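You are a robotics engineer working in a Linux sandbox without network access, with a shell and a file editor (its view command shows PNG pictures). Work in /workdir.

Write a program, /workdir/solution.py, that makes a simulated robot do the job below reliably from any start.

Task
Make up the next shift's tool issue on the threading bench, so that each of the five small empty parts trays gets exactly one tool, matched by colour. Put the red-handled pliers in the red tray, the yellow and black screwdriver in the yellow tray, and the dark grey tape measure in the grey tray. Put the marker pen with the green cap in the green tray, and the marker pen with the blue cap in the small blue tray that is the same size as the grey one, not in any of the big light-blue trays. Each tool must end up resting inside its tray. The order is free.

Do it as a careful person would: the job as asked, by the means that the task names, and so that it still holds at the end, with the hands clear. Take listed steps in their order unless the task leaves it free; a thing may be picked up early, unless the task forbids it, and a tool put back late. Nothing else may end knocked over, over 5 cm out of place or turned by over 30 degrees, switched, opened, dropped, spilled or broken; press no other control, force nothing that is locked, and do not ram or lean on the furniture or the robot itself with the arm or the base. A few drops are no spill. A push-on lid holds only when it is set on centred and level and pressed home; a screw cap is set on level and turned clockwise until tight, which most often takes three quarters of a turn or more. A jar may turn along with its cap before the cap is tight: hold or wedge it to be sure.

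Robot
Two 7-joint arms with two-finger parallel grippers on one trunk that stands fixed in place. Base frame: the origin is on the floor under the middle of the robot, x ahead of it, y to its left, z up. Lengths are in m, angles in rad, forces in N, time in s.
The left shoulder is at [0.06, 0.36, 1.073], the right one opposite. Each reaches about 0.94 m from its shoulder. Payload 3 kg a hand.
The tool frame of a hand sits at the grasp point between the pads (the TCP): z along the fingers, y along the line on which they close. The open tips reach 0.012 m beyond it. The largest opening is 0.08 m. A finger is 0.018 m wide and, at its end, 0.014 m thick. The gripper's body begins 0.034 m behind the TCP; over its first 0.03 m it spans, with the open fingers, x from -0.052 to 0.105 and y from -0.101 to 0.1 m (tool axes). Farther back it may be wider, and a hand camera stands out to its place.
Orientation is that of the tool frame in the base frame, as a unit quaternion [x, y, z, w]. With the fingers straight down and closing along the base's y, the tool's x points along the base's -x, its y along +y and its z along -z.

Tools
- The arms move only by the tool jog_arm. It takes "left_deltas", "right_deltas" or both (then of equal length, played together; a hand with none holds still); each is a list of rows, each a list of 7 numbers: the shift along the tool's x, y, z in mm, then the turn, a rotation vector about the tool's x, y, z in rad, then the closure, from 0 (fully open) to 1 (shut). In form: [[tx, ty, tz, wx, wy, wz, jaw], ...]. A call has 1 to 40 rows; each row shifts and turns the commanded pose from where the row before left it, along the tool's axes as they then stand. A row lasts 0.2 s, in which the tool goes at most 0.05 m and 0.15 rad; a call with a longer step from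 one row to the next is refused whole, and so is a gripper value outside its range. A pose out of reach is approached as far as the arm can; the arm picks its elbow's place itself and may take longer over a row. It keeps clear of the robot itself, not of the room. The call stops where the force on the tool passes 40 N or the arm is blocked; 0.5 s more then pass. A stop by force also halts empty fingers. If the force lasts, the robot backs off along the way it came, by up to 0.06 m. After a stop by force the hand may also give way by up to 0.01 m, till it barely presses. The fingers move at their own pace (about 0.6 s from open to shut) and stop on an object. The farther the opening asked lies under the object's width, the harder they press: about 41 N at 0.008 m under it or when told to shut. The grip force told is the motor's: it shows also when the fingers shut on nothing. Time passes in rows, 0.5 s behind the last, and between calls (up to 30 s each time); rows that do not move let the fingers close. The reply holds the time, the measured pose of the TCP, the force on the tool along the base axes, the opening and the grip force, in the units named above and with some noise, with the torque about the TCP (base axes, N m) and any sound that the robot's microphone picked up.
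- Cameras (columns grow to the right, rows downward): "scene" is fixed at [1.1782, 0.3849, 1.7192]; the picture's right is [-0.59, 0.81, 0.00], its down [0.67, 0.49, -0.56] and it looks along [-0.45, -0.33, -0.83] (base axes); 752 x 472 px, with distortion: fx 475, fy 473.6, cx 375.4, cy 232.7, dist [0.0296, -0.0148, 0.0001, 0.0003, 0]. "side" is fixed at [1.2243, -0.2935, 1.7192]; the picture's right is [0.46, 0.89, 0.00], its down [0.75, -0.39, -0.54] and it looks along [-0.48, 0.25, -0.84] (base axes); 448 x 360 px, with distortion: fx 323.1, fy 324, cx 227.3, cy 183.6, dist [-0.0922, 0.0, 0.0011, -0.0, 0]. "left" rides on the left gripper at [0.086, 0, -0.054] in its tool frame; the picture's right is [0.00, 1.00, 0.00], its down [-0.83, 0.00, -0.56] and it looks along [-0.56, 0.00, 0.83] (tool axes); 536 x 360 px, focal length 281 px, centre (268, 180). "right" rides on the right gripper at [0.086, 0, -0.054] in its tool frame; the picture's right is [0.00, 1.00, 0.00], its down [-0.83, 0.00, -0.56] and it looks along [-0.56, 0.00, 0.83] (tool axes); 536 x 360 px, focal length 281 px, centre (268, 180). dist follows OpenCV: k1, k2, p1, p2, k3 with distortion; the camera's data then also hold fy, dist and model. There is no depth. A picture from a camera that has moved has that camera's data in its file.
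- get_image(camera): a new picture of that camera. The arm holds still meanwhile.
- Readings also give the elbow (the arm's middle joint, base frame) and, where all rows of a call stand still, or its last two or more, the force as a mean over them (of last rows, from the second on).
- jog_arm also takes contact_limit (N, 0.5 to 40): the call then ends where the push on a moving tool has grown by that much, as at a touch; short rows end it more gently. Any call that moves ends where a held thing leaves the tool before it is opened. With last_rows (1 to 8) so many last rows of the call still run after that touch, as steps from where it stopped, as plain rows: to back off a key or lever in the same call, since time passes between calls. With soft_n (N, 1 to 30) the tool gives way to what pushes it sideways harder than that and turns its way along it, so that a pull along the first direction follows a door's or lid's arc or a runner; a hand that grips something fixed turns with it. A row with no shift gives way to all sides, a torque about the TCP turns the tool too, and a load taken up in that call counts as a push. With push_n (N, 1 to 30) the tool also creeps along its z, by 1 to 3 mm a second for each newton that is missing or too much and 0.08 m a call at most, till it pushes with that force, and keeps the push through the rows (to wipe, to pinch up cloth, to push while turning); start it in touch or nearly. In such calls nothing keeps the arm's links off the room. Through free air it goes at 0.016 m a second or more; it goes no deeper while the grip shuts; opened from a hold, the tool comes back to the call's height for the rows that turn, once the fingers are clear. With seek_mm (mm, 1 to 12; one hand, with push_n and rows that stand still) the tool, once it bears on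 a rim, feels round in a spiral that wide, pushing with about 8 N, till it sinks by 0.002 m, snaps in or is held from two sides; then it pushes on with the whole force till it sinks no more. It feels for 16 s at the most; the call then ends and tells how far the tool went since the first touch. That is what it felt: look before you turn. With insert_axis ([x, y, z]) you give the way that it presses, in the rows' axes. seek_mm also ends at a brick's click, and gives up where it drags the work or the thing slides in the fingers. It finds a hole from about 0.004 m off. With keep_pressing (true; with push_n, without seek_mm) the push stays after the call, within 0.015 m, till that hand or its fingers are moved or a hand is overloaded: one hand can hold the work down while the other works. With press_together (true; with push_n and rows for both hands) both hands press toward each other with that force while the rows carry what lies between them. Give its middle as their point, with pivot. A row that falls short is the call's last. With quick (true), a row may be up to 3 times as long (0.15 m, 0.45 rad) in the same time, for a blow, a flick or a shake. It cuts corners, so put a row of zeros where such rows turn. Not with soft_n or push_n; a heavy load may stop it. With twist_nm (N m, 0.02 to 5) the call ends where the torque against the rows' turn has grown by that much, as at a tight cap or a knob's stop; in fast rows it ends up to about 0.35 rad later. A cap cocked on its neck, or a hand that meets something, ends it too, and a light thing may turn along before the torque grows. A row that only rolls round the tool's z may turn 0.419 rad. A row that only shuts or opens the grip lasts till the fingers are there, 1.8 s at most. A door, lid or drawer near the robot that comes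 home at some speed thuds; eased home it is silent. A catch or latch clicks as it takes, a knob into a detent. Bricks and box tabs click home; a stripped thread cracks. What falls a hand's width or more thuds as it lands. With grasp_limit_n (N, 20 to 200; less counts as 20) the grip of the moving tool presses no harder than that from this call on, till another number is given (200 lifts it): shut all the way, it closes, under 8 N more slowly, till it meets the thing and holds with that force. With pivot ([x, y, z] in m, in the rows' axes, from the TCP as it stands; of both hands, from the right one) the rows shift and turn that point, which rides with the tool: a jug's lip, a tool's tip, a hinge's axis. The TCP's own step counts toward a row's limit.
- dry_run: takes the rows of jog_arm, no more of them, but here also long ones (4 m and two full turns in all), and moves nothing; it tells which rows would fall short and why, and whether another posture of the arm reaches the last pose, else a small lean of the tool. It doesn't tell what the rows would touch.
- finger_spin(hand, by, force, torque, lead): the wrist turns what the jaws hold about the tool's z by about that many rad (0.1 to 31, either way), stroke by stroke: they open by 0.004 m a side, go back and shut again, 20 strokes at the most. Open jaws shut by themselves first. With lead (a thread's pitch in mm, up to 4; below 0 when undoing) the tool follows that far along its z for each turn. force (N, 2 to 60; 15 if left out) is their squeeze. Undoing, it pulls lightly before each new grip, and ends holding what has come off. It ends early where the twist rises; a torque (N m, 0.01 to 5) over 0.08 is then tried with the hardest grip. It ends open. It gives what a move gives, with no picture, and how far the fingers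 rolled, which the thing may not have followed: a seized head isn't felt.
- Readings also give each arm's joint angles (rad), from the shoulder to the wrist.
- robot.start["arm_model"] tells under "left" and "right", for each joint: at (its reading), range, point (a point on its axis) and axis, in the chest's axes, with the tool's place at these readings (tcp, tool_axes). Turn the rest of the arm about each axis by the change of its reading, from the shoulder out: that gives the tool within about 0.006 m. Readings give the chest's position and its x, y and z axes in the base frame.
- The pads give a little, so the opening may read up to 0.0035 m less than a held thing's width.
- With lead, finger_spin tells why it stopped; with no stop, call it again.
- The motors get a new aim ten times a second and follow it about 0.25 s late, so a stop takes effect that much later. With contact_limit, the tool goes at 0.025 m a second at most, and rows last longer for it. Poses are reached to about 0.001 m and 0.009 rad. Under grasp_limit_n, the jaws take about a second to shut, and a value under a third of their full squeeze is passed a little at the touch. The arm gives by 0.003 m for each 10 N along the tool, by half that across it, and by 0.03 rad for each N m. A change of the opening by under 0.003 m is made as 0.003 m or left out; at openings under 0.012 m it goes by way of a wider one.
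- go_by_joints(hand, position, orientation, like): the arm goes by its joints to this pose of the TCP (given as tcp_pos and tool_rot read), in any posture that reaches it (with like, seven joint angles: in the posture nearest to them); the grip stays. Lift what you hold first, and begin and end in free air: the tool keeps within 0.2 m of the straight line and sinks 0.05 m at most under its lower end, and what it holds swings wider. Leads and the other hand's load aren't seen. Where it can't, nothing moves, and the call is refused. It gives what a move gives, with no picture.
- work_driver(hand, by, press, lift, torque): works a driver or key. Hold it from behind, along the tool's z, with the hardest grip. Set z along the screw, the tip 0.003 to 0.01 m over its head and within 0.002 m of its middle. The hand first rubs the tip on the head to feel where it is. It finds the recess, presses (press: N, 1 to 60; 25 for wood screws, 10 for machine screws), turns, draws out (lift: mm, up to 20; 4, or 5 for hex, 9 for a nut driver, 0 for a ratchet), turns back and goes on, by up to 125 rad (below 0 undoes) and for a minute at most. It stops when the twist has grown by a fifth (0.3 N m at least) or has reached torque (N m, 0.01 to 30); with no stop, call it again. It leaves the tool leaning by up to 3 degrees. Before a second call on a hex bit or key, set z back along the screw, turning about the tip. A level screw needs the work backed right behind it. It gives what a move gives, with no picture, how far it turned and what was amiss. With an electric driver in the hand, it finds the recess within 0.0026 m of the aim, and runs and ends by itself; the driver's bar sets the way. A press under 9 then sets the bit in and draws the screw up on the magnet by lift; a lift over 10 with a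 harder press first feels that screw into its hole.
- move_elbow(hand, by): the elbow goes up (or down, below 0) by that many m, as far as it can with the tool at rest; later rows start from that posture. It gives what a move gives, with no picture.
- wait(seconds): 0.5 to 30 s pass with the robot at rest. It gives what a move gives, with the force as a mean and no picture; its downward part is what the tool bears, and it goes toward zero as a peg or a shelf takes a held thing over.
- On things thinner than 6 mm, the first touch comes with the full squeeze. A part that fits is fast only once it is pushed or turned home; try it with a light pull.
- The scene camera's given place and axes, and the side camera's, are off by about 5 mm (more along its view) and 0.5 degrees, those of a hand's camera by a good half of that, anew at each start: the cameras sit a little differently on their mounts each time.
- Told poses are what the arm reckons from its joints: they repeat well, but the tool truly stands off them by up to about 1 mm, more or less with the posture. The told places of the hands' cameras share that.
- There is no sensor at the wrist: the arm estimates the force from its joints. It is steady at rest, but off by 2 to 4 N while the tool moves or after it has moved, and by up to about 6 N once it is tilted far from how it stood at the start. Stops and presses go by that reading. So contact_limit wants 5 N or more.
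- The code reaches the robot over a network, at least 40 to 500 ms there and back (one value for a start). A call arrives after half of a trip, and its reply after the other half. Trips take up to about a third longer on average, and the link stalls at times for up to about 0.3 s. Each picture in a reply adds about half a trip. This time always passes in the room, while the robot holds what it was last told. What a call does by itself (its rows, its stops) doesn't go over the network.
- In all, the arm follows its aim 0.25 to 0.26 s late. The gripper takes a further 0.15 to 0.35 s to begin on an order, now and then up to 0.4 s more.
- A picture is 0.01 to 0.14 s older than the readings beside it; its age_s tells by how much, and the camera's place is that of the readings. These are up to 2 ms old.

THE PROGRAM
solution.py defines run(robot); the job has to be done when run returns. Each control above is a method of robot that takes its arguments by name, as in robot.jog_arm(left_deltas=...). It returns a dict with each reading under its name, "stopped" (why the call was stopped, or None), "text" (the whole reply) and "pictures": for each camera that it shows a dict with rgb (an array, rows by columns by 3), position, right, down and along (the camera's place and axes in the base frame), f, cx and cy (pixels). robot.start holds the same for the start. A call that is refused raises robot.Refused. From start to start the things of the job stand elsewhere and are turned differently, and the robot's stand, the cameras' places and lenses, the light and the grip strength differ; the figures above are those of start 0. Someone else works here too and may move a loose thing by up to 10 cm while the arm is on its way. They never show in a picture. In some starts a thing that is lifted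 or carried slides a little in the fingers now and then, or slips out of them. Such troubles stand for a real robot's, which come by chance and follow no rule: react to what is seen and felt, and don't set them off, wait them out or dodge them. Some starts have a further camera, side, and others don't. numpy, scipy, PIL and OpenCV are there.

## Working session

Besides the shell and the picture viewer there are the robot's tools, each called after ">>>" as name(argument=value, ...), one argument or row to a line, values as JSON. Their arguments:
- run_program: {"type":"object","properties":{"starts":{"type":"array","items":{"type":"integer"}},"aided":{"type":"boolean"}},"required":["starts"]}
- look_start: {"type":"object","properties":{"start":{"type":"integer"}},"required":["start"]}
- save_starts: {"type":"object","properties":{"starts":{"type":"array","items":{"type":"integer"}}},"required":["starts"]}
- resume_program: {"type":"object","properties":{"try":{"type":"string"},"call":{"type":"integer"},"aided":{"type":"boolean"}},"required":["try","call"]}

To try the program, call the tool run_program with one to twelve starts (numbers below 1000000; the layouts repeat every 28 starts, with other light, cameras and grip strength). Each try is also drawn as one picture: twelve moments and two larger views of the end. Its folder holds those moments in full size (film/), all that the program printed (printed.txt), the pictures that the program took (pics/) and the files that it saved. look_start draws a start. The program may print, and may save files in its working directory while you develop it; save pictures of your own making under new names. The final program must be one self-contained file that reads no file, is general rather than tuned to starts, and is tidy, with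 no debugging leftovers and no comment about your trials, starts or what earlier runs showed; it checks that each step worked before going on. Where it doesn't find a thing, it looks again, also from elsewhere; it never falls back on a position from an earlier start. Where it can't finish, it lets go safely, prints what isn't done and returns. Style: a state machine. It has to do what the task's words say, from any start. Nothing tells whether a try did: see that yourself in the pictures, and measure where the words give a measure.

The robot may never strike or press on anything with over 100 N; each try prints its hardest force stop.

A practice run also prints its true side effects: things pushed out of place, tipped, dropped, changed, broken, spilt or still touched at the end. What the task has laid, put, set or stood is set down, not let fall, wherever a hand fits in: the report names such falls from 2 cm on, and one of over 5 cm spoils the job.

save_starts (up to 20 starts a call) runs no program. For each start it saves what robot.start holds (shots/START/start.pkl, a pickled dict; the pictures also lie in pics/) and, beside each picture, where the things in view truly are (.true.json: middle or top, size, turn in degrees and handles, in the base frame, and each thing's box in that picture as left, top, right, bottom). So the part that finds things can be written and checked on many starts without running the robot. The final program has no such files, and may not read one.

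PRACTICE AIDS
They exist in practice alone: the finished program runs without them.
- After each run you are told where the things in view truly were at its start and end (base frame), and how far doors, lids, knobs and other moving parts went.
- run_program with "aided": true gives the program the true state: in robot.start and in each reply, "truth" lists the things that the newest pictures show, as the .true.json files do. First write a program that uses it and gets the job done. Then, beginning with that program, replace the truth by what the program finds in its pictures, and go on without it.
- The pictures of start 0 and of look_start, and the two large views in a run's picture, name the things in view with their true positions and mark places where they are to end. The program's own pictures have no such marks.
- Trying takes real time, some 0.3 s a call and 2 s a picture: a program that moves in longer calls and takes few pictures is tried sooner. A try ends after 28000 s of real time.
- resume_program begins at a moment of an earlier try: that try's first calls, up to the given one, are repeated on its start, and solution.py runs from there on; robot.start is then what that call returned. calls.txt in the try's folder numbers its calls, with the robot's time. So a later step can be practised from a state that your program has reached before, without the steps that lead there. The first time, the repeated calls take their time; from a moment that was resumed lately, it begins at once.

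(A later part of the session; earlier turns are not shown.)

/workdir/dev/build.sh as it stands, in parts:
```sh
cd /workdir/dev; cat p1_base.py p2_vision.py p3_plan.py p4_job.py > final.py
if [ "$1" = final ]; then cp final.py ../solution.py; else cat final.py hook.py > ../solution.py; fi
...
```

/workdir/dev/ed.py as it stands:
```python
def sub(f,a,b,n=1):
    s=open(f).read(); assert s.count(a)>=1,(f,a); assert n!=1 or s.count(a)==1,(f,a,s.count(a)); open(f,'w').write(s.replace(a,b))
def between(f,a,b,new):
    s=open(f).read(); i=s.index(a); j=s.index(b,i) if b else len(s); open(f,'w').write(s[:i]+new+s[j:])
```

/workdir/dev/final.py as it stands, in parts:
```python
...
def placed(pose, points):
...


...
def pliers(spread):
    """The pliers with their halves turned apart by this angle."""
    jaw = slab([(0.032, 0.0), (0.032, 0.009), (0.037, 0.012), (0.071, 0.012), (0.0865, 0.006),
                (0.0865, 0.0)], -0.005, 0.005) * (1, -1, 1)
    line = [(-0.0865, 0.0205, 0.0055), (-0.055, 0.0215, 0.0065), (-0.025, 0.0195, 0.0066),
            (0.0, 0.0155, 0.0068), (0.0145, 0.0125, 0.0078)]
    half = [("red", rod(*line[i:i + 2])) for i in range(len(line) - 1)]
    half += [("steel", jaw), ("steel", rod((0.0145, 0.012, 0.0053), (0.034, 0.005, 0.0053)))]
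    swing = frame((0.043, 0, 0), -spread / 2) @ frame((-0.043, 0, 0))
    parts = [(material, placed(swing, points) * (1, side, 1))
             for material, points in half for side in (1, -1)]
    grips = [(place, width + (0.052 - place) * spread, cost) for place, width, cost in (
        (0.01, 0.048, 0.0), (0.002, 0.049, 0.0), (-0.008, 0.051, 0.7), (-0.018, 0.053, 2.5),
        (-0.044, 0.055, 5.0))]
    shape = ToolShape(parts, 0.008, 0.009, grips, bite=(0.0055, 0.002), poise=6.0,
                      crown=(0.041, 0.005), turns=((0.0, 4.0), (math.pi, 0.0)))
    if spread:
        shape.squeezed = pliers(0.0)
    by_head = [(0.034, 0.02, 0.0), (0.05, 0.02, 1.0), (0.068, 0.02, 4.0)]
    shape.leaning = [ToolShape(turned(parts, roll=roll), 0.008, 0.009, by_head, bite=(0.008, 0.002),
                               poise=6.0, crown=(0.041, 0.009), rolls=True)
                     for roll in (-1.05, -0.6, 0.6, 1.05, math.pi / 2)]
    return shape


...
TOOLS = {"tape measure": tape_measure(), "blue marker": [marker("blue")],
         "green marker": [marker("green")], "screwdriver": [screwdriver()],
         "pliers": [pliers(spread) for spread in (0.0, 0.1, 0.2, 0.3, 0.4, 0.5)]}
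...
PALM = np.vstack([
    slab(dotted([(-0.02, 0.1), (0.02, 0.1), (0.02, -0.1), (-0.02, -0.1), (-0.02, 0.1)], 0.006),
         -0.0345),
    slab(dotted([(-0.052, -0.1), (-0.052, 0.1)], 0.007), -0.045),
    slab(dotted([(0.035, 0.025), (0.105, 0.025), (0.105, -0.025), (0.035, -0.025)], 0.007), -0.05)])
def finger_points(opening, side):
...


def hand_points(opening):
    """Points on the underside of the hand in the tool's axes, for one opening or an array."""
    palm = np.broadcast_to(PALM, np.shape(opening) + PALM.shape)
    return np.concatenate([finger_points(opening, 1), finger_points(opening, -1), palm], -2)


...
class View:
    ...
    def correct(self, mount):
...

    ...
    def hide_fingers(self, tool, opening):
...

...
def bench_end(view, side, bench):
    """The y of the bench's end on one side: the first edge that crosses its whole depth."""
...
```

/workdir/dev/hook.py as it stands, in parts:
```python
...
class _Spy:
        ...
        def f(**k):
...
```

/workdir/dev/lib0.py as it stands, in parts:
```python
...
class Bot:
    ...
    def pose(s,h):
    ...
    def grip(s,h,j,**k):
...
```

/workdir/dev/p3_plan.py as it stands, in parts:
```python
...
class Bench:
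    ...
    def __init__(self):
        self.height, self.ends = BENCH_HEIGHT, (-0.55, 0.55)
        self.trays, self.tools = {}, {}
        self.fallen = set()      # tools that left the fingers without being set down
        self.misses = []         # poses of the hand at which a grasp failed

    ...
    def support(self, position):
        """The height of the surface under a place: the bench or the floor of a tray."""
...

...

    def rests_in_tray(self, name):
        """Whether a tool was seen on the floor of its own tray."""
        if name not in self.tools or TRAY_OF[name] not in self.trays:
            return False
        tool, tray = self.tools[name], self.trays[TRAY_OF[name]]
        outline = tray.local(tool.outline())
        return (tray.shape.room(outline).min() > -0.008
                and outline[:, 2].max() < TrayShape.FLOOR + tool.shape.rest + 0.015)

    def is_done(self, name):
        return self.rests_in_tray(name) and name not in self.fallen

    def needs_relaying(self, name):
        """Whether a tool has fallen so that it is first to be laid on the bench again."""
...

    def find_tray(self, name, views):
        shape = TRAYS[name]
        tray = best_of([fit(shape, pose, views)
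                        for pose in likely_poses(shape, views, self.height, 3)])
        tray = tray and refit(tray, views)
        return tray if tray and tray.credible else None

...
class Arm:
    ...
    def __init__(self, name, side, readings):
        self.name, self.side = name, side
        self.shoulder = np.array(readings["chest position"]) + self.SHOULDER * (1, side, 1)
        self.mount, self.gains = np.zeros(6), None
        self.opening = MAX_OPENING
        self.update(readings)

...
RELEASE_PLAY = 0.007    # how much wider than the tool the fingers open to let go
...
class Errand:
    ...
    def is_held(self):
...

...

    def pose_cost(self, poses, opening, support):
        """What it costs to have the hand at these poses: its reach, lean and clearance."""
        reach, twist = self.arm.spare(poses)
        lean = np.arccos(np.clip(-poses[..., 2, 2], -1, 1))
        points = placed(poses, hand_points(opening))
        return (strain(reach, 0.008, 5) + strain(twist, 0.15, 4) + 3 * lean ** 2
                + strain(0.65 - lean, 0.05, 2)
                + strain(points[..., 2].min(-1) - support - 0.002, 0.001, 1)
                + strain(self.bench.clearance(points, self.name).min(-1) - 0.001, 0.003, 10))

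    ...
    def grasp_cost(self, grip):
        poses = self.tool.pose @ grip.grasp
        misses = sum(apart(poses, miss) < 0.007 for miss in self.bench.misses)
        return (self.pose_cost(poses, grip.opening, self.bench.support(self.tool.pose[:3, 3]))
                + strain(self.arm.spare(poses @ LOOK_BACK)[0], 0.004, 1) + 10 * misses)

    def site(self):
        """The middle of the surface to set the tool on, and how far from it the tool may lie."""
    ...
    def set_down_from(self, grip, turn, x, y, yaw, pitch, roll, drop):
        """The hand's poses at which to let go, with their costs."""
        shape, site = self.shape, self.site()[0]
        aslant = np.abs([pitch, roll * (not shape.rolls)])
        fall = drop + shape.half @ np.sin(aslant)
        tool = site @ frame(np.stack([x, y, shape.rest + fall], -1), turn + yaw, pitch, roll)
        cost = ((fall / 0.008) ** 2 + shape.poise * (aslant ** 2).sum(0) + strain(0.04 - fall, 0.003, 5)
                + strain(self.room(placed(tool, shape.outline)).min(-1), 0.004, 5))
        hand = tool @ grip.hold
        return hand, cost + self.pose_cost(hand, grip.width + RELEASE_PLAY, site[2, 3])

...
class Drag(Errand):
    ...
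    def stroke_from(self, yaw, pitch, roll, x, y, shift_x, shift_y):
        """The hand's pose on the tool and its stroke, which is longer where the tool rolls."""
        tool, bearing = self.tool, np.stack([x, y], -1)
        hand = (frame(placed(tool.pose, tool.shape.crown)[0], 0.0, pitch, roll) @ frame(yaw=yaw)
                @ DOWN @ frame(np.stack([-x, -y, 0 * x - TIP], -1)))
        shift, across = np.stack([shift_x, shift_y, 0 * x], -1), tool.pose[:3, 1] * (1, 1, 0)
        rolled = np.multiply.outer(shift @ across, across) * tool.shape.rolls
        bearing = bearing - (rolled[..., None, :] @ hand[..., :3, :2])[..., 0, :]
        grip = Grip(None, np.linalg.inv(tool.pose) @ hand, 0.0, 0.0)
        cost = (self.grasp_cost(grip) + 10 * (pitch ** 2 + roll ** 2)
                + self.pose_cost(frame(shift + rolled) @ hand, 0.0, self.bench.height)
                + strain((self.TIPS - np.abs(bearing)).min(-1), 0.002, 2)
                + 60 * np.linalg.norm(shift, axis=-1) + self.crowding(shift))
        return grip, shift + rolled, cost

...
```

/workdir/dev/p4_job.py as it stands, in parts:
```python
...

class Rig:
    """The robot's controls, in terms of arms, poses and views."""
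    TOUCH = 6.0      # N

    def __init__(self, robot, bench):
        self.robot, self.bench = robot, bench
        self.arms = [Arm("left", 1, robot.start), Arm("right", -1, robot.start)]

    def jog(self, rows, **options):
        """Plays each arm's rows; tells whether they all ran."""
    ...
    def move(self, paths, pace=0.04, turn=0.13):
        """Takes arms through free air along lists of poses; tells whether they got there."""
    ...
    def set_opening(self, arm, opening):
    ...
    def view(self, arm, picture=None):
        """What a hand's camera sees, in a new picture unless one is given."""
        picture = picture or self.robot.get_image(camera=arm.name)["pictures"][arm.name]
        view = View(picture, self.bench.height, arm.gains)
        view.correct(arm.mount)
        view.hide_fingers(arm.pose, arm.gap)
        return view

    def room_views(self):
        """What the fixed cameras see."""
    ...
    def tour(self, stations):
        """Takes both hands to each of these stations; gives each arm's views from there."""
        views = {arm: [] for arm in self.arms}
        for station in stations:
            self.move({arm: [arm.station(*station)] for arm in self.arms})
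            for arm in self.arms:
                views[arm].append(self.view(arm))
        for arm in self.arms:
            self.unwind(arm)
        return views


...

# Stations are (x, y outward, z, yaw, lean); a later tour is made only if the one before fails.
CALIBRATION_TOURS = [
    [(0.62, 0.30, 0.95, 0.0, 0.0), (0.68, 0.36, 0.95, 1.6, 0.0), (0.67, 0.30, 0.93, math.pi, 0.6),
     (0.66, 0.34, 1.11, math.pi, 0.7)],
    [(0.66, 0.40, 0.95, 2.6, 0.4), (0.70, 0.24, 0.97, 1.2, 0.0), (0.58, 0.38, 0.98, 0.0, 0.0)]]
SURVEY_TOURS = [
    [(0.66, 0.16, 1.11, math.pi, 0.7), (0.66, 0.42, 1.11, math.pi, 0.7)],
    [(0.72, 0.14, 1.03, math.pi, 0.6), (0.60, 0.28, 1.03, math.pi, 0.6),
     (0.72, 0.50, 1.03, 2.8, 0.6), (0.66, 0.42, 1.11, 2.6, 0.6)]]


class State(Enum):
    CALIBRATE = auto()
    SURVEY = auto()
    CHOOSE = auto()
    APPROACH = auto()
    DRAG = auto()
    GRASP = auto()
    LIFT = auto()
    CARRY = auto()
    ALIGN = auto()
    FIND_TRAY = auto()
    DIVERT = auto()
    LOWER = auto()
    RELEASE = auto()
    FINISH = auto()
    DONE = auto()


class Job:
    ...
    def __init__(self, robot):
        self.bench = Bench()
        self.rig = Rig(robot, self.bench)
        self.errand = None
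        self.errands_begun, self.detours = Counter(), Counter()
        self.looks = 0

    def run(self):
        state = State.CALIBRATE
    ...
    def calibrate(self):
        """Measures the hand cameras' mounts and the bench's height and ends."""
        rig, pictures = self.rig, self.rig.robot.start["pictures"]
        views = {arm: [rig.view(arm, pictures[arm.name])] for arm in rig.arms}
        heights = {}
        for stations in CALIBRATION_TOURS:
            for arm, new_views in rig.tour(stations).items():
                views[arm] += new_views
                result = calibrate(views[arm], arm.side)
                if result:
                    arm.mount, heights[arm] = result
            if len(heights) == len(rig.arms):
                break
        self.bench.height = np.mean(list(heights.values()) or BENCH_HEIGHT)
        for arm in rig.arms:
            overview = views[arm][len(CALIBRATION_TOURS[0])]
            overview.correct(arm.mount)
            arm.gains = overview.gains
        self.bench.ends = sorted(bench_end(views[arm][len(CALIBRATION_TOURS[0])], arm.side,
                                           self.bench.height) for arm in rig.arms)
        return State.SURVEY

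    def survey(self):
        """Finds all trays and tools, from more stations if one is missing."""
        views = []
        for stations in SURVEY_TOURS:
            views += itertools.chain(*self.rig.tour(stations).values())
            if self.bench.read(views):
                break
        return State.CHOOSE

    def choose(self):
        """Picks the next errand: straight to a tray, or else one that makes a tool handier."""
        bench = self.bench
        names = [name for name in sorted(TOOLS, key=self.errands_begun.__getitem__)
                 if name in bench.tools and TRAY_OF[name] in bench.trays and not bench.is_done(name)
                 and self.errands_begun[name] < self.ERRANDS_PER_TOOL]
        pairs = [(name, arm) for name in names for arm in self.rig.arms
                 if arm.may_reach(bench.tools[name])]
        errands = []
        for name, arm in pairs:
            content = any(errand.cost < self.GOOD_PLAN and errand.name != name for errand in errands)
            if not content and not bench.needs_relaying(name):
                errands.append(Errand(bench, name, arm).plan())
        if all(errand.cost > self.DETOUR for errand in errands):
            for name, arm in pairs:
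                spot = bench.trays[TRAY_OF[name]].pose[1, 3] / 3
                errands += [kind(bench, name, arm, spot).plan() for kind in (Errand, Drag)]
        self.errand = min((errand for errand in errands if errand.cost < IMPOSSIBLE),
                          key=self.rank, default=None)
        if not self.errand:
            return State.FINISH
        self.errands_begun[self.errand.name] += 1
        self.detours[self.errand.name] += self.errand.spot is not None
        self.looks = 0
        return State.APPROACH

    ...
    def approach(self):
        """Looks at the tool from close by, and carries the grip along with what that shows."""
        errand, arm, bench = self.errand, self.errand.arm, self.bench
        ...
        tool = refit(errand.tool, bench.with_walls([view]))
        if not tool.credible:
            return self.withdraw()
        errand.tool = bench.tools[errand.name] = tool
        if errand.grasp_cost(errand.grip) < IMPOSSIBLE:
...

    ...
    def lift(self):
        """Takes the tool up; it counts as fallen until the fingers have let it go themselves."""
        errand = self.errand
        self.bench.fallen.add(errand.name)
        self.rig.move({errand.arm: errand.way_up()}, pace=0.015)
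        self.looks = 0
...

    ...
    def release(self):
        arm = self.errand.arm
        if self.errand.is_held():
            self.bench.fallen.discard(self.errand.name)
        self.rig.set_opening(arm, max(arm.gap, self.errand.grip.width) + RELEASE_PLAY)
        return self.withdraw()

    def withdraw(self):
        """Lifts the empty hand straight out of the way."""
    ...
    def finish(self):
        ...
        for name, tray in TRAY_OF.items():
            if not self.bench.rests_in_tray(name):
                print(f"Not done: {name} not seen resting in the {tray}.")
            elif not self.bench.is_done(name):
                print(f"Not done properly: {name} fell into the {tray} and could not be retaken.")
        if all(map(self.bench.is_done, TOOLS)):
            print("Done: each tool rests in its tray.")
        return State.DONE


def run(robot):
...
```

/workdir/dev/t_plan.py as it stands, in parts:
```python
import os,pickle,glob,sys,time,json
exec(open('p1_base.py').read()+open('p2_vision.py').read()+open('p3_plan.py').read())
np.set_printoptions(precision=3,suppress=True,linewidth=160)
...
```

View /workdir/v/a.png

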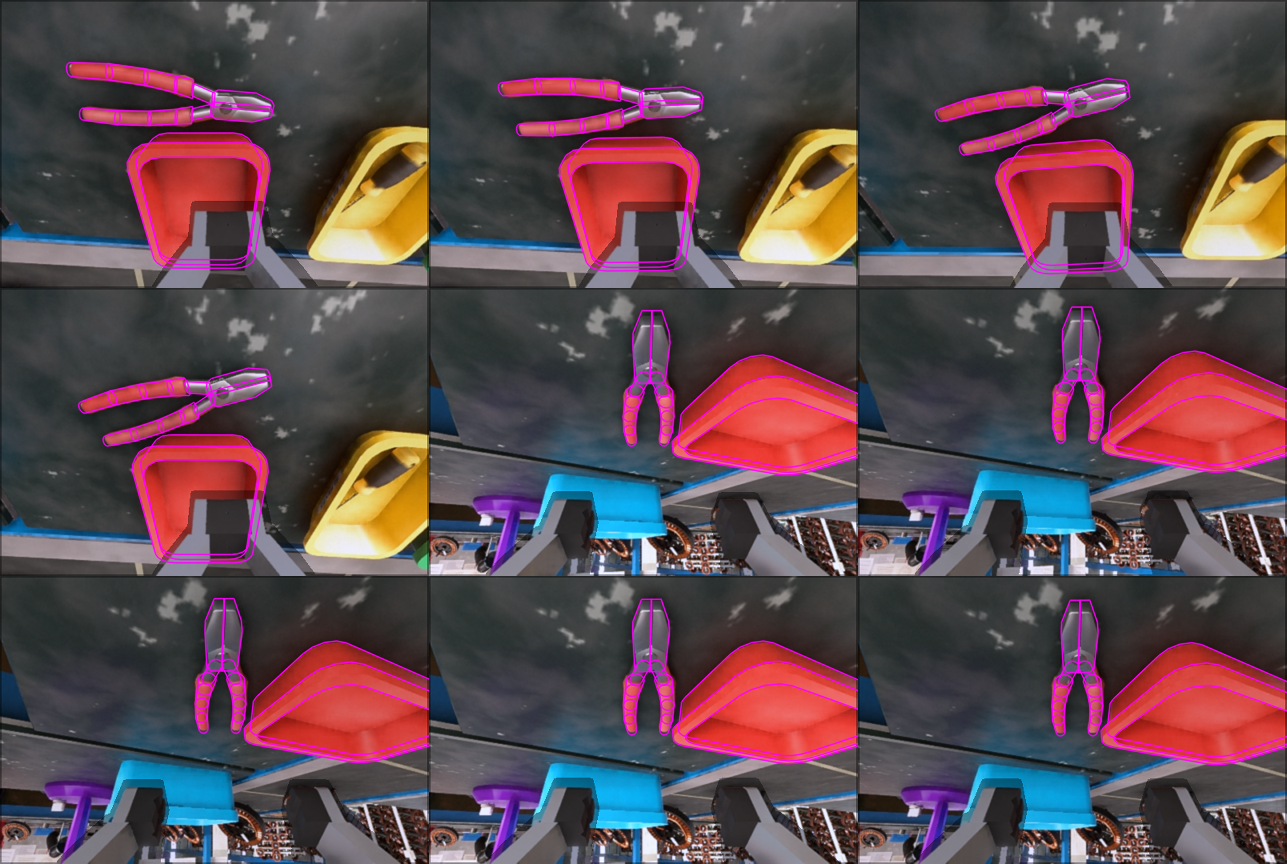

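```bash
cd /workdir/dev; python - <<'E'
import glob,cv2,numpy as np
m=sorted(np.median(cv2.imread(f)) for f in glob.glob('/workdir/shots/*/pics/*t.png')); print(m[:3],m[-6:])
from ed import *
# closing sweep
between('p1_base.py','def hand_points(opening):',None,'''def hand_points(*openings):
    """Points under the hand, in the tool's axes, with fingers at each opening (or array of such)."""
    palm = np.broadcast_to(PALM, np.shape(openings[0]) + PALM.shape)
    fingers = [finger_points(opening, side) for opening in openings for side in (1, -1)]
    return np.concatenate([*fingers, palm], -2)


''')
sub('p3_plan.py','def pose_cost(self, poses, opening, support):','def pose_cost(self, poses, support, *openings):')
sub('p3_plan.py','points = placed(poses, hand_points(opening))','points = placed(poses, hand_points(*openings))')
sub('p3_plan.py','''        return (self.pose_cost(poses, grip.opening, self.bench.support(self.tool.pose[:3, 3]))
''','''        support = self.bench.support(self.tool.pose[:3, 3])
        return (self.pose_cost(poses, support, grip.opening, grip.width)
''')
sub('p3_plan.py','self.pose_cost(hand, grip.width + RELEASE_PLAY, site[2, 3])','self.pose_cost(hand, site[2, 3], grip.width + RELEASE_PLAY)')
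sub('p3_plan.py','@ hand, 0.0, self.bench.height)','@ hand, self.bench.height, 0.0)')
# head grip
sub('p1_base.py','''width + (0.052 - place) * spread, cost)''','''width + abs(0.052 - place) * spread, cost)''')
sub('p1_base.py','''        (-0.044, 0.055, 5.0))]''','''        (-0.044, 0.055, 5.0), (0.048, 0.024, 14.0))]''')
# no retaking
between('p3_plan.py','    def is_done(self, name):','    def find_tray','')
sub('p3_plan.py','''    def rests_in_tray(self, name):''','''    def is_done(self, name):''')
sub('p3_plan.py','''        self.fallen = set()      # tools that left the fingers without being set down
''','')
sub('p4_job.py','''            if not content and not bench.needs_relaying(name):
''','''            if not content and bench.tools[name].shape in TOOLS[name]:
''')
sub('p4_job.py','''        """Takes the tool up; it counts as fallen until the fingers have let it go themselves."""
        errand = self.errand
        self.bench.fallen.add(errand.name)
''','''        """Takes the tool up and checks that it came along."""
        errand = self.errand
''')
sub('p4_job.py','''        arm = self.errand.arm
        if self.errand.is_held():
            self.bench.fallen.discard(self.errand.name)
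        self.rig.set_opening(arm, max(arm.gap, self.errand.grip.width) + RELEASE_PLAY)
''','''        """Opens the fingers a little, and notes whether the tool was still in them."""
        errand, arm = self.errand, self.errand.arm
        self.slipped[errand.name] = not errand.is_held()
        self.rig.set_opening(arm, max(arm.gap, errand.grip.width) + RELEASE_PLAY)
''')
sub('p4_job.py','''        self.looks = 0

    def run''','''        self.slipped = {}     # whether a tool left the fingers by itself when it was last held
        self.looks = 0

    def run''')
between('p4_job.py','''            if not self.bench.rests_in_tray(name):''','        return State.DONE','''            if not self.bench.is_done(name):
                print(f"Not done: {name} not seen resting in the {tray}.")
            elif self.slipped.get(name):
                print(f"Not set down: {name} slipped out of the fingers into the {tray}.")
        if all(map(self.bench.is_done, TOOLS)):
            print("Each tool rests in its tray.")
''')
# washed-out camera
sub('p3_plan.py','''        self.mount, self.gains = np.zeros(6), None
''','''        self.mount, self.gains, self.sees = np.zeros(6), None, True
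''')
sub('p4_job.py','''        view.hide_fingers(arm.pose, arm.gap)
        return view
''','''        view.hide_fingers(arm.pose, arm.gap)
        view.clear *= arm.sees
        return view
''')
sub('p4_job.py','''        """Takes both hands to each of these stations; gives each arm's views from there."""
        views = {arm: [] for arm in self.arms}
        for station in stations:
            self.move({arm: [arm.station(*station)] for arm in self.arms})
            for arm in self.arms:
''','''        """Takes the hands that see to each of these stations; gives their views from there."""
        views = {arm: [] for arm in self.arms if arm.sees}
        for station in stations:
            self.move({arm: [arm.station(*(station if arm.sees else ASIDE))] for arm in self.arms})
            for arm in views:
''')
between('p4_job.py','# Stations are','class State','')
sub('p4_job.py','''class Rig:
''','''# Stations are (x, y outward, z, yaw, lean); a later tour is made only if the one before fails.
OVERVIEW = (0.66, 0.34, 1.11, math.pi, 0.7)
CALIBRATION_TOURS = [
    [(0.62, 0.30, 0.95, 0.0, 0.0), (0.68, 0.36, 0.95, 1.6, 0.0), (0.67, 0.30, 0.93, math.pi, 0.6),
     OVERVIEW],
    [(0.66, 0.40, 0.95, 2.6, 0.4), (0.70, 0.24, 0.97, 1.2, 0.0), (0.58, 0.38, 0.98, 0.0, 0.0),
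     OVERVIEW]]
SURVEY_TOURS = [
    [(0.66, 0.16, 1.11, math.pi, 0.7), (0.66, 0.42, 1.11, math.pi, 0.7)],
    [(0.72, 0.14, 1.03, math.pi, 0.6), (0.60, 0.28, 1.03, math.pi, 0.6),
     (0.72, 0.50, 1.03, 2.8, 0.6), (0.66, 0.42, 1.11, 2.6, 0.6)]]
# A hand whose camera is washed out keeps aside, and the other looks at its half of the bench too.
ASIDE = (0.62, 0.54, 1.11, math.pi, 0.7)
ACROSS = [(0.66, -0.06, 1.11, math.pi, 0.7), (0.62, -0.21, 1.17, math.pi, 0.7)]
WASHED_OUT = 185     # the median brightness from which a picture is of no use


class Rig:
''')
between('p4_job.py','''        for arm in rig.arms:
            overview = views''','        return State.SURVEY','''        overviews = {arm: own[-1] for arm, own in views.items()}
        for arm, view in overviews.items():
            view.correct(arm.mount)
            arm.gains, arm.sees = view.gains, np.median(view.image) < WASHED_OUT
        self.bench.ends = sorted(bench_end(view, arm.side, self.bench.height)
                                 for arm, view in overviews.items())
''')
sub('p4_job.py','''        views = []
        for stations in SURVEY_TOURS:
            views += itertools.chain(*self.rig.tour(stations).values())
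''','''        views, across = [], [] if all(arm.sees for arm in self.rig.arms) else ACROSS
        for first, *others in SURVEY_TOURS:
            views += itertools.chain(*self.rig.tour([first, *across, *others]).values())
''')
sub('p4_job.py','''        if not tool.credible:
            return self.withdraw()
''','''        if arm.sees and not tool.credible:
            return self.withdraw()
''')
sub('hook.py','DROP=1;','DROP=0;')
E
sh build.sh; python - <<'E'
import glob,cv2,numpy as np
m=sorted((np.median(cv2.imread(f)),f[14:]) for f in glob.glob('/workdir/runs/01[4-7]*/pics/01[34]_*.png')); print(m[:2],m[-4:])
E
grep -n "rests_in_tray\|fallen" final.py; python t_plan.py 24 15 5 19 3 2>&1 | tail -32
```

```text
[np.float64(58.0), np.float64(63.0), np.float64(64.0)] [np.float64(117.0), np.float64(117.0), np.float64(118.0), np.float64(120.0), np.float64(128.0), np.float64(220.0)]
1499 final.py
[(np.float64(73.0), '014_start5/pics/013_left.png'), (np.float64(73.0), '015_start5/pics/013_left.png')] [(np.float64(126.0), '017_start132/pics/014_right.png'), (np.float64(132.0), '016_start123/pics/014_right.png'), (np.float64(139.0), '016_start120/pics/013_left.png'), (np.float64(249.0), '017_start133/pics/014_right.png')]
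24 ta l 1 ln13/13 cl25/21 f0 x3 |bl l 2 ln5/1 cl19/10 f5 x6 |gr l 6 ln26/20 cl23/11 f8 x57 |sc r 4 ln17/17 cl11/10 f4 x-8 |pl r 26 ln13/31 cl25/4 f28 x-5 0.9s
15 ta l 1 ln13/13 cl25/19 f0 x3 |bl l 4 ln11/12 cl19/9 f8 x7 |gr r 5 ln23/18 cl25/10 f7 x-57 |sc r 3 ln7/8 cl16/13 f4 x-39 |pl r 28 ln28/27 cl25/6 f28 x-50 0.9s
5 ta l 7 ln10/10 cl5/25 f0 x2 |bl l 6 ln11/6 cl7/13 f5 x54 |gr l 5 ln20/15 cl25/12 f6 x-56 |sc r 3 ln12/11 cl10/12 f3 x-41 |pl r 8 ln1/7 cl11/8 f10 x-8 1.0s
19 ta l 8 ln13/13 cl5/23 f1 x-3 |bl l 7 ln5/1 cl7/10 f5 x-40 |gr r 5 ln14/11 cl17/11 f7 x55 |sc r 2 ln8/8 cl15/11 f2 x-40 |pl r 10 ln19/25 cl25/7 f11 x14 1.0s
3 ta l 1 ln12/12 cl25/21 f1 x2 |bl l 8 ln29/23 cl17/7 f9 x-31 |gr l 12 ln18/16 cl7/9 f8 x-56 |sc r 19 ln19/15 cl6/13 f4 x18 |pl r 6 ln15/11 cl25/7 f6 x13 1.1s
```

```bash
cd /workdir && wc -l dev/p*.py dev/hook.py && cat dev/build.sh && cat dev/p1_base.py
```

```text
  334 dev/p1_base.py
  381 dev/p2_vision.py
  431 dev/p3_plan.py
  353 dev/p4_job.py
   58 dev/hook.py
 1557 total
cd /workdir/dev; cat p1_base.py p2_vision.py p3_plan.py p4_job.py > final.py
if [ "$1" = final ]; then cp final.py ../solution.py; else cat final.py hook.py > ../solution.py; fi
python -c "import ast;ast.parse(open('../solution.py').read())" && wc -l final.py
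"""Lays five hand tools into the parts trays of their colours.

The hand cameras are first calibrated on the texture of the bench. Trays and tools are then
found by matching simple solid models to the pictures. For each tool a grip and a set-down are
planned together, against the arm's reach and a height map of the bench, and carried out with a
fresh look before each descent. The state machine is the class Job at the end of the file.
"""
import copy
import itertools
import math
from collections import Counter
from dataclasses import dataclass
from enum import Enum, auto

import cv2
import numpy as np
from scipy.optimize import least_squares
from scipy.spatial.transform import Rotation

BENCH_HEIGHT = 0.75        # first guess; the calibration measures it
BENCH_X = (0.61, 1.025)    # its near and far edge
AREA_X = (0.56, 1.06)      # the part of the room that is searched
AREA_Y = (-0.74, 0.74)


# ---------------------------------------------------------------- rigid motions

def frame(position=(0.0, 0.0, 0.0), yaw=0.0, pitch=0.0, roll=0.0):
    """4 x 4 poses from positions and angles, which broadcast against each other."""
    values = np.stack(np.broadcast_arrays(*np.moveaxis(np.asarray(position, float), -1, 0),
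                                          yaw, pitch, roll), -1)
    poses = np.zeros(values.shape[:-1] + (4, 4))
    turns = Rotation.from_euler("ZYX", values[..., 3:].reshape(-1, 3)).as_matrix()
    poses[..., :3, :3] = turns.reshape(values.shape[:-1] + (3, 3))
    poses[..., :3, 3] = values[..., :3]
    poses[..., 3, 3] = 1.0
    return poses


def motion(step):
    """The pose of a shift and a rotation vector, given as six numbers."""
    pose = frame(step[:3])
    pose[:3, :3] = Rotation.from_rotvec(step[3:6]).as_matrix()
    return pose


def step_between(start, end):
    """The shift and rotation vector, in the axes of start, that lead to end."""
    change = np.linalg.inv(start) @ end
    return np.r_[change[:3, 3], Rotation.from_matrix(change[:3, :3]).as_rotvec()]


def placed(pose, points):
    return points @ np.swapaxes(pose[..., :3, :3], -1, -2) + pose[..., None, :3, 3]


def raised(pose, height):
    result = pose.copy()
    result[..., 2, 3] += height
    return result


def heading(pose):
    return np.arctan2(pose[..., 1, 0], pose[..., 0, 0])


def apart(first, second):
    return np.linalg.norm(first[..., :3, 3] - second[..., :3, 3], axis=-1)


def wrapped(angle):
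    return (angle + math.pi) % (2 * math.pi) - math.pi


def ramp(value, zero, one):
    return np.clip((value - zero) / (one - zero), 0, 1)


def corner_distance(first, second):
    """Signed distance from a corner, given the signed distances from its two faces."""
    return (np.hypot(np.maximum(first, 0), np.maximum(second, 0))
            + np.minimum(np.maximum(first, second), 0))


def lattice(xs, ys, zs):
    return np.stack(np.meshgrid(xs, ys, zs, indexing="ij"), -1)


DOWN = frame(pitch=math.pi)    # fingers straight down, camera on the robot's side


# ---------------------------------------------------------------- models of the things

def rod(*stations, height=None):
    """Corner points of a round bar through (x, y, radius) stations."""
    angles = np.linspace(0, 2 * math.pi, 16, endpoint=False)
    return np.array([(x, y + r * math.cos(a), (height or r) * math.sin(a))
                     for x, y, r in stations for a in angles])


def slab(outline, *heights):
    return np.array([(x, y, z) for x, y in outline for z in heights])


def dotted(corners, spacing):
    """Points along the line through these corners, at most this far apart."""
    corners = np.asarray(corners, float)
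    legs = [np.linspace(start, end, math.ceil(np.linalg.norm(end - start) / spacing), False)
            for start, end in zip(corners, corners[1:])]
    return np.vstack([*legs, corners[-1]])


def arc(radius, start=0.0, end=2 * math.pi, count=24):
    angles = np.linspace(start, end, count)
    return radius * np.c_[np.cos(angles), np.sin(angles)]


def turned(parts, **angles):
    return [(material, placed(frame(**angles), points)) for material, points in parts]


def rounded_box(half, radius):
    signs = ((1, 1), (-1, 1), (-1, -1), (1, -1))
    return np.vstack([(np.asarray(half) - radius) * sign
                      + arc(radius, i * math.pi / 2, (i + 1) * math.pi / 2, 5)
                      for i, sign in enumerate(signs)])


class Shape:
    """A thing as convex parts, each a material and its corner points; x runs along the thing.

    rest is the height of the origin over the support, face that of the surface seen from above.
    """
    CORNER = 0.0      # radius of the footprint's corners

    def __init__(self, parts, rest, face, symmetric):
        self.parts, self.rest, self.face, self.symmetric = parts, rest, face, symmetric
        self.points = np.vstack([points for _, points in parts])
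        self.half = np.abs(self.points[:, :2]).max(0)
        self.top = self.points[:, 2].max()

    def beside(self, points, half=None):
        """Level distance of points, given in the thing's axes, from its footprint."""
        beyond = np.abs(points[..., :2]) - (self.half if half is None else half) + self.CORNER
        return corner_distance(beyond[..., 0], beyond[..., 1]) - self.CORNER

    def distance(self, points):
        return corner_distance(self.beside(points), points[..., 2] - self.top)


class ToolShape(Shape):
    """A tool, with the ways to handle it.

    grips: (place along x, width, cost) of where the fingers may close on it.
    turns: (angle, cost) of how the hand may be turned to it; at 0 the camera is over its -x end.
    bite: how far under its origin the fingertips reach at best and at least.
    poise: the cost of setting it down aslant.
    crown: the x and z of the spot by which it is dragged.
    rolls: whether it is the same from all sides of its x axis.
    squeezed: its shape once it is gripped.
    leaning: its shapes when it leans on something, rolled about its x axis.
    """
    LEAST_EDGES = 0.8

    def __init__(self, parts, rest, face, grips, bite, poise, crown,
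                 turns=((0.0, 0.0), (math.pi, 0.0)), rolls=False, symmetric=False):
        super().__init__(parts, rest, face, symmetric)
        self.grips, self.turns, self.bite, self.poise = np.array(grips), turns, bite, poise
        self.crown, self.rolls = np.array([[crown[0], 0.0, crown[1]]]), rolls
        self.squeezed, self.leaning = self, []
        corners = cv2.convexHull(self.points[:, :2].astype(np.float32))
        corners = cv2.approxPolyDP(corners, 0.0005, True)[:, 0]
        self.outline = slab(dotted([*corners, corners[0]], 0.02)[1:], 0.0)


class TrayShape(Shape):
    LEAST_EDGES = 0.55
    FLOOR = 0.004     # thickness of the floor
    FLARE = 0.004     # how far a wall leans out from the floor to the rim
    CORNER = 0.02

    def __init__(self, colour, half, height):
        half = np.array(half)
        self.floor = half - 0.008
        mouth = slab(rounded_box(self.floor + self.FLARE, 0.024), height)
        lip = slab(rounded_box(half + 0.005, 0.024), height - 0.009, height)
        body = np.vstack([slab(rounded_box(half - 0.004, 0.022), 0.0),
                          slab(rounded_box(half, 0.022), height - 0.009)])
        super().__init__([(colour, body), (colour, lip), ("plain", mouth)], 0.0, height, True)
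        self.half = half + 0.002
        self.outline = slab(rounded_box(self.half, self.CORNER), 0.0)
        self.sections = [    # through the walls: height, outer side, inner side
            (z, slab(rounded_box(half + (0.005 if z > height - 0.01 else -0.001), 0.024), z),
             slab(rounded_box(self.floor + self.FLARE * z / height, 0.024), z))
            for z in np.arange(height, 0.006, -0.003)]

    def room(self, points):
        """Distance of points, given in the tray's axes, from the floor's edge; below 0 outside."""
        return -self.beside(points, self.floor)

    def inside(self, points):
        """Distance of points from the inner side of the walls; below 0 outside."""
        return self.room(points) + self.FLARE * ramp(points[..., 2], 0, self.top)

    def distance(self, points):
        """Distance of points from the walls."""
        level = np.maximum(self.inside(points), self.beside(points))
        return corner_distance(level, points[..., 2] - self.top)

    def is_pierced_by(self, line):
        depths = self.inside(line[line[:, 2] < self.top])
        return depths.min(initial=0) < -0.004 and depths.max(initial=0) > 0.004


def pliers(spread):
    """The pliers with their halves turned apart by this angle."""
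    jaw = slab([(0.032, 0.0), (0.032, 0.009), (0.037, 0.012), (0.071, 0.012), (0.0865, 0.006),
                (0.0865, 0.0)], -0.005, 0.005) * (1, -1, 1)
    line = [(-0.0865, 0.0205, 0.0055), (-0.055, 0.0215, 0.0065), (-0.025, 0.0195, 0.0066),
            (0.0, 0.0155, 0.0068), (0.0145, 0.0125, 0.0078)]
    half = [("red", rod(*line[i:i + 2])) for i in range(len(line) - 1)]
    half += [("steel", jaw), ("steel", rod((0.0145, 0.012, 0.0053), (0.034, 0.005, 0.0053)))]
    swing = frame((0.043, 0, 0), -spread / 2) @ frame((-0.043, 0, 0))
    parts = [(material, placed(swing, points) * (1, side, 1))
             for material, points in half for side in (1, -1)]
    grips = [(place, width + abs(0.052 - place) * spread, cost) for place, width, cost in (
        (0.01, 0.048, 0.0), (0.002, 0.049, 0.0), (-0.008, 0.051, 0.7), (-0.018, 0.053, 2.5),
        (-0.044, 0.055, 5.0), (0.048, 0.024, 14.0))]
    shape = ToolShape(parts, 0.008, 0.009, grips, bite=(0.0055, 0.002), poise=6.0,
                      crown=(0.041, 0.005), turns=((0.0, 4.0), (math.pi, 0.0)))
    if spread:
        shape.squeezed = pliers(0.0)
    by_head = [(0.034, 0.02, 0.0), (0.05, 0.02, 1.0), (0.068, 0.02, 4.0)]
    shape.leaning = [ToolShape(turned(parts, roll=roll), 0.008, 0.009, by_head, bite=(0.008, 0.002),
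                               poise=6.0, crown=(0.041, 0.009), rolls=True)
                     for roll in (-1.05, -0.6, 0.6, 1.05, math.pi / 2)]
    return shape


def screwdriver():
    parts = [("yellow", rod((-0.0715, 0, 0.006), (-0.066, 0, 0.0112), (-0.057, 0, 0.0115))),
             ("dark", rod((-0.057, 0, 0.0115), (-0.035, 0, 0.011), (-0.016, 0, 0.0092))),
             ("yellow", rod((-0.016, 0, 0.0092), (-0.002, 0, 0.0095), (0.002, 0, 0.007))),
             ("plain", rod((0.002, 0, 0.002), (0.066, 0, 0.002), (0.0715, 0, 0.001)))]
    grips = [(-0.058, 0.023, 1.0), (-0.048, 0.023, 0.3), (-0.038, 0.022, 0.0),
             (-0.026, 0.021, 0.3), (-0.012, 0.019, 1.0), (0.016, 0.004, 8.0)]
    return ToolShape(parts, 0.011, 0.012, grips, bite=(0.008, 0.003), poise=4.0,
                     crown=(-0.045, 0.011), rolls=True)


def marker(colour):
    parts = [(colour, rod((-0.0675, 0, 0.0075), (-0.0595, 0, 0.008))),
             ("white", rod((-0.0595, 0, 0.0082), (0.0185, 0, 0.0082))),
             (colour, rod((0.0205, 0, 0.0092), (0.064, 0, 0.0088), (0.0675, 0, 0.007)))]
    grips = [(-0.052, 0.017, 1.6), (-0.04, 0.017, 0.8), (-0.025, 0.017, 0.3), (-0.01, 0.017, 0.0),
             (0.005, 0.017, 0.0), (0.035, 0.019, 1.0), (0.052, 0.019, 2.0)]
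    return ToolShape(parts, 0.009, 0.010, grips, bite=(0.0065, 0.003), poise=4.0,
                     crown=(0.0, 0.008), rolls=True)


def tape_measure():
    """The tape measure on its flat edge, on its side, and where its round edge comes to rest."""
    arch = np.vstack([arc(0.0335, 0, math.pi, 16),
                      [(-0.0335, -0.029), (-0.029, -0.033), (0.029, -0.033), (0.0335, -0.029)]])
    parts = [("brown", slab(arch, -0.016, 0.016))]
    parts += [("disc", slab(arc(0.0265), side * 0.016, side * 0.0185)) for side in (1, -1)]
    lying = ToolShape(parts, 0.0175, 0.033, [(0.0, 0.067, 0.0)], bite=(0.008, -0.006), poise=20.0,
                      crown=(0.0, 0.017), turns=[(i * math.pi / 2, i % 2) for i in range(4)])
    standing = [ToolShape(turned(parts, pitch=angle, roll=math.pi / 2), 0.033, 0.052,
                          [(0.0, 0.033, 0.0)], bite=(0.002, -0.022), poise=400.0,
                          crown=(0.0, 0.0335), symmetric=not angle) for angle in (0.0, 1.76, 2.7)]
    return [standing[0], lying, *standing[1:]]


TRAYS = {"red tray": TrayShape("red", (0.095, 0.06), 0.04),
         "yellow tray": TrayShape("yellow", (0.095, 0.06), 0.04),
         "green tray": TrayShape("green", (0.095, 0.07), 0.05),
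         "grey tray": TrayShape("grey", (0.095, 0.07), 0.05),
         "blue tray": TrayShape("blue", (0.095, 0.07), 0.05)}
TOOLS = {"tape measure": tape_measure(), "blue marker": [marker("blue")],
         "green marker": [marker("green")], "screwdriver": [screwdriver()],
         "pliers": [pliers(spread) for spread in (0.0, 0.1, 0.2, 0.3, 0.4, 0.5)]}
TRAY_OF = {"tape measure": "grey tray", "blue marker": "blue tray", "green marker": "green tray",
           "screwdriver": "yellow tray", "pliers": "red tray"}


@dataclass
class Thing:
    """A model at a pose, with how well its colours and edges agree with the pictures (0 to 1)."""
    shape: Shape
    pose: np.ndarray
    colour: float = 0.0
    edges: float = 0.0

    @property
    def merit(self):
        return self.colour + self.edges

    @property
    def credible(self):
        return self.colour > 0.35 and self.edges > self.shape.LEAST_EDGES and self.merit > 1.3

    def local(self, points):
        return (points - self.pose[:3, 3]) @ self.pose[:3, :3]

    def outline(self):
        return placed(self.pose, self.shape.outline)


# ---------------------------------------------------------------- the gripper's solid

MAX_OPENING = 0.08
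TIP = 0.012        # how far the fingertips reach beyond the TCP
FINGER = np.array([(x, y, z) for x in (-0.0095, 0.0, 0.0095) for y, z in dotted([
    (0.0, -0.005), (0.0, TIP), (0.014, TIP), (0.014, -0.005), (0.0205, -0.015), (0.025, -0.025),
    (0.0265, -0.034)], 0.006)] + [(x, 0.0, -0.034) for x in (-0.0095, 0.0095)])
PALM = np.vstack([
    slab(dotted([(-0.02, 0.1), (0.02, 0.1), (0.02, -0.1), (-0.02, -0.1), (-0.02, 0.1)], 0.006),
         -0.0345),
    slab(dotted([(-0.052, -0.1), (-0.052, 0.1)], 0.007), -0.045),
    slab(dotted([(0.035, 0.025), (0.105, 0.025), (0.105, -0.025), (0.035, -0.025)], 0.007), -0.05)])


def finger_points(opening, side):
    return (FINGER + np.multiply.outer(opening, [[0.0, 0.5, 0.0]])) * (1, side, 1)


def hand_points(*openings):
    """Points under the hand, in the tool's axes, with fingers at each opening (or array of such)."""
    palm = np.broadcast_to(PALM, np.shape(openings[0]) + PALM.shape)
    fingers = [finger_points(opening, side) for opening in openings for side in (1, -1)]
    return np.concatenate([*fingers, palm], -2)
```

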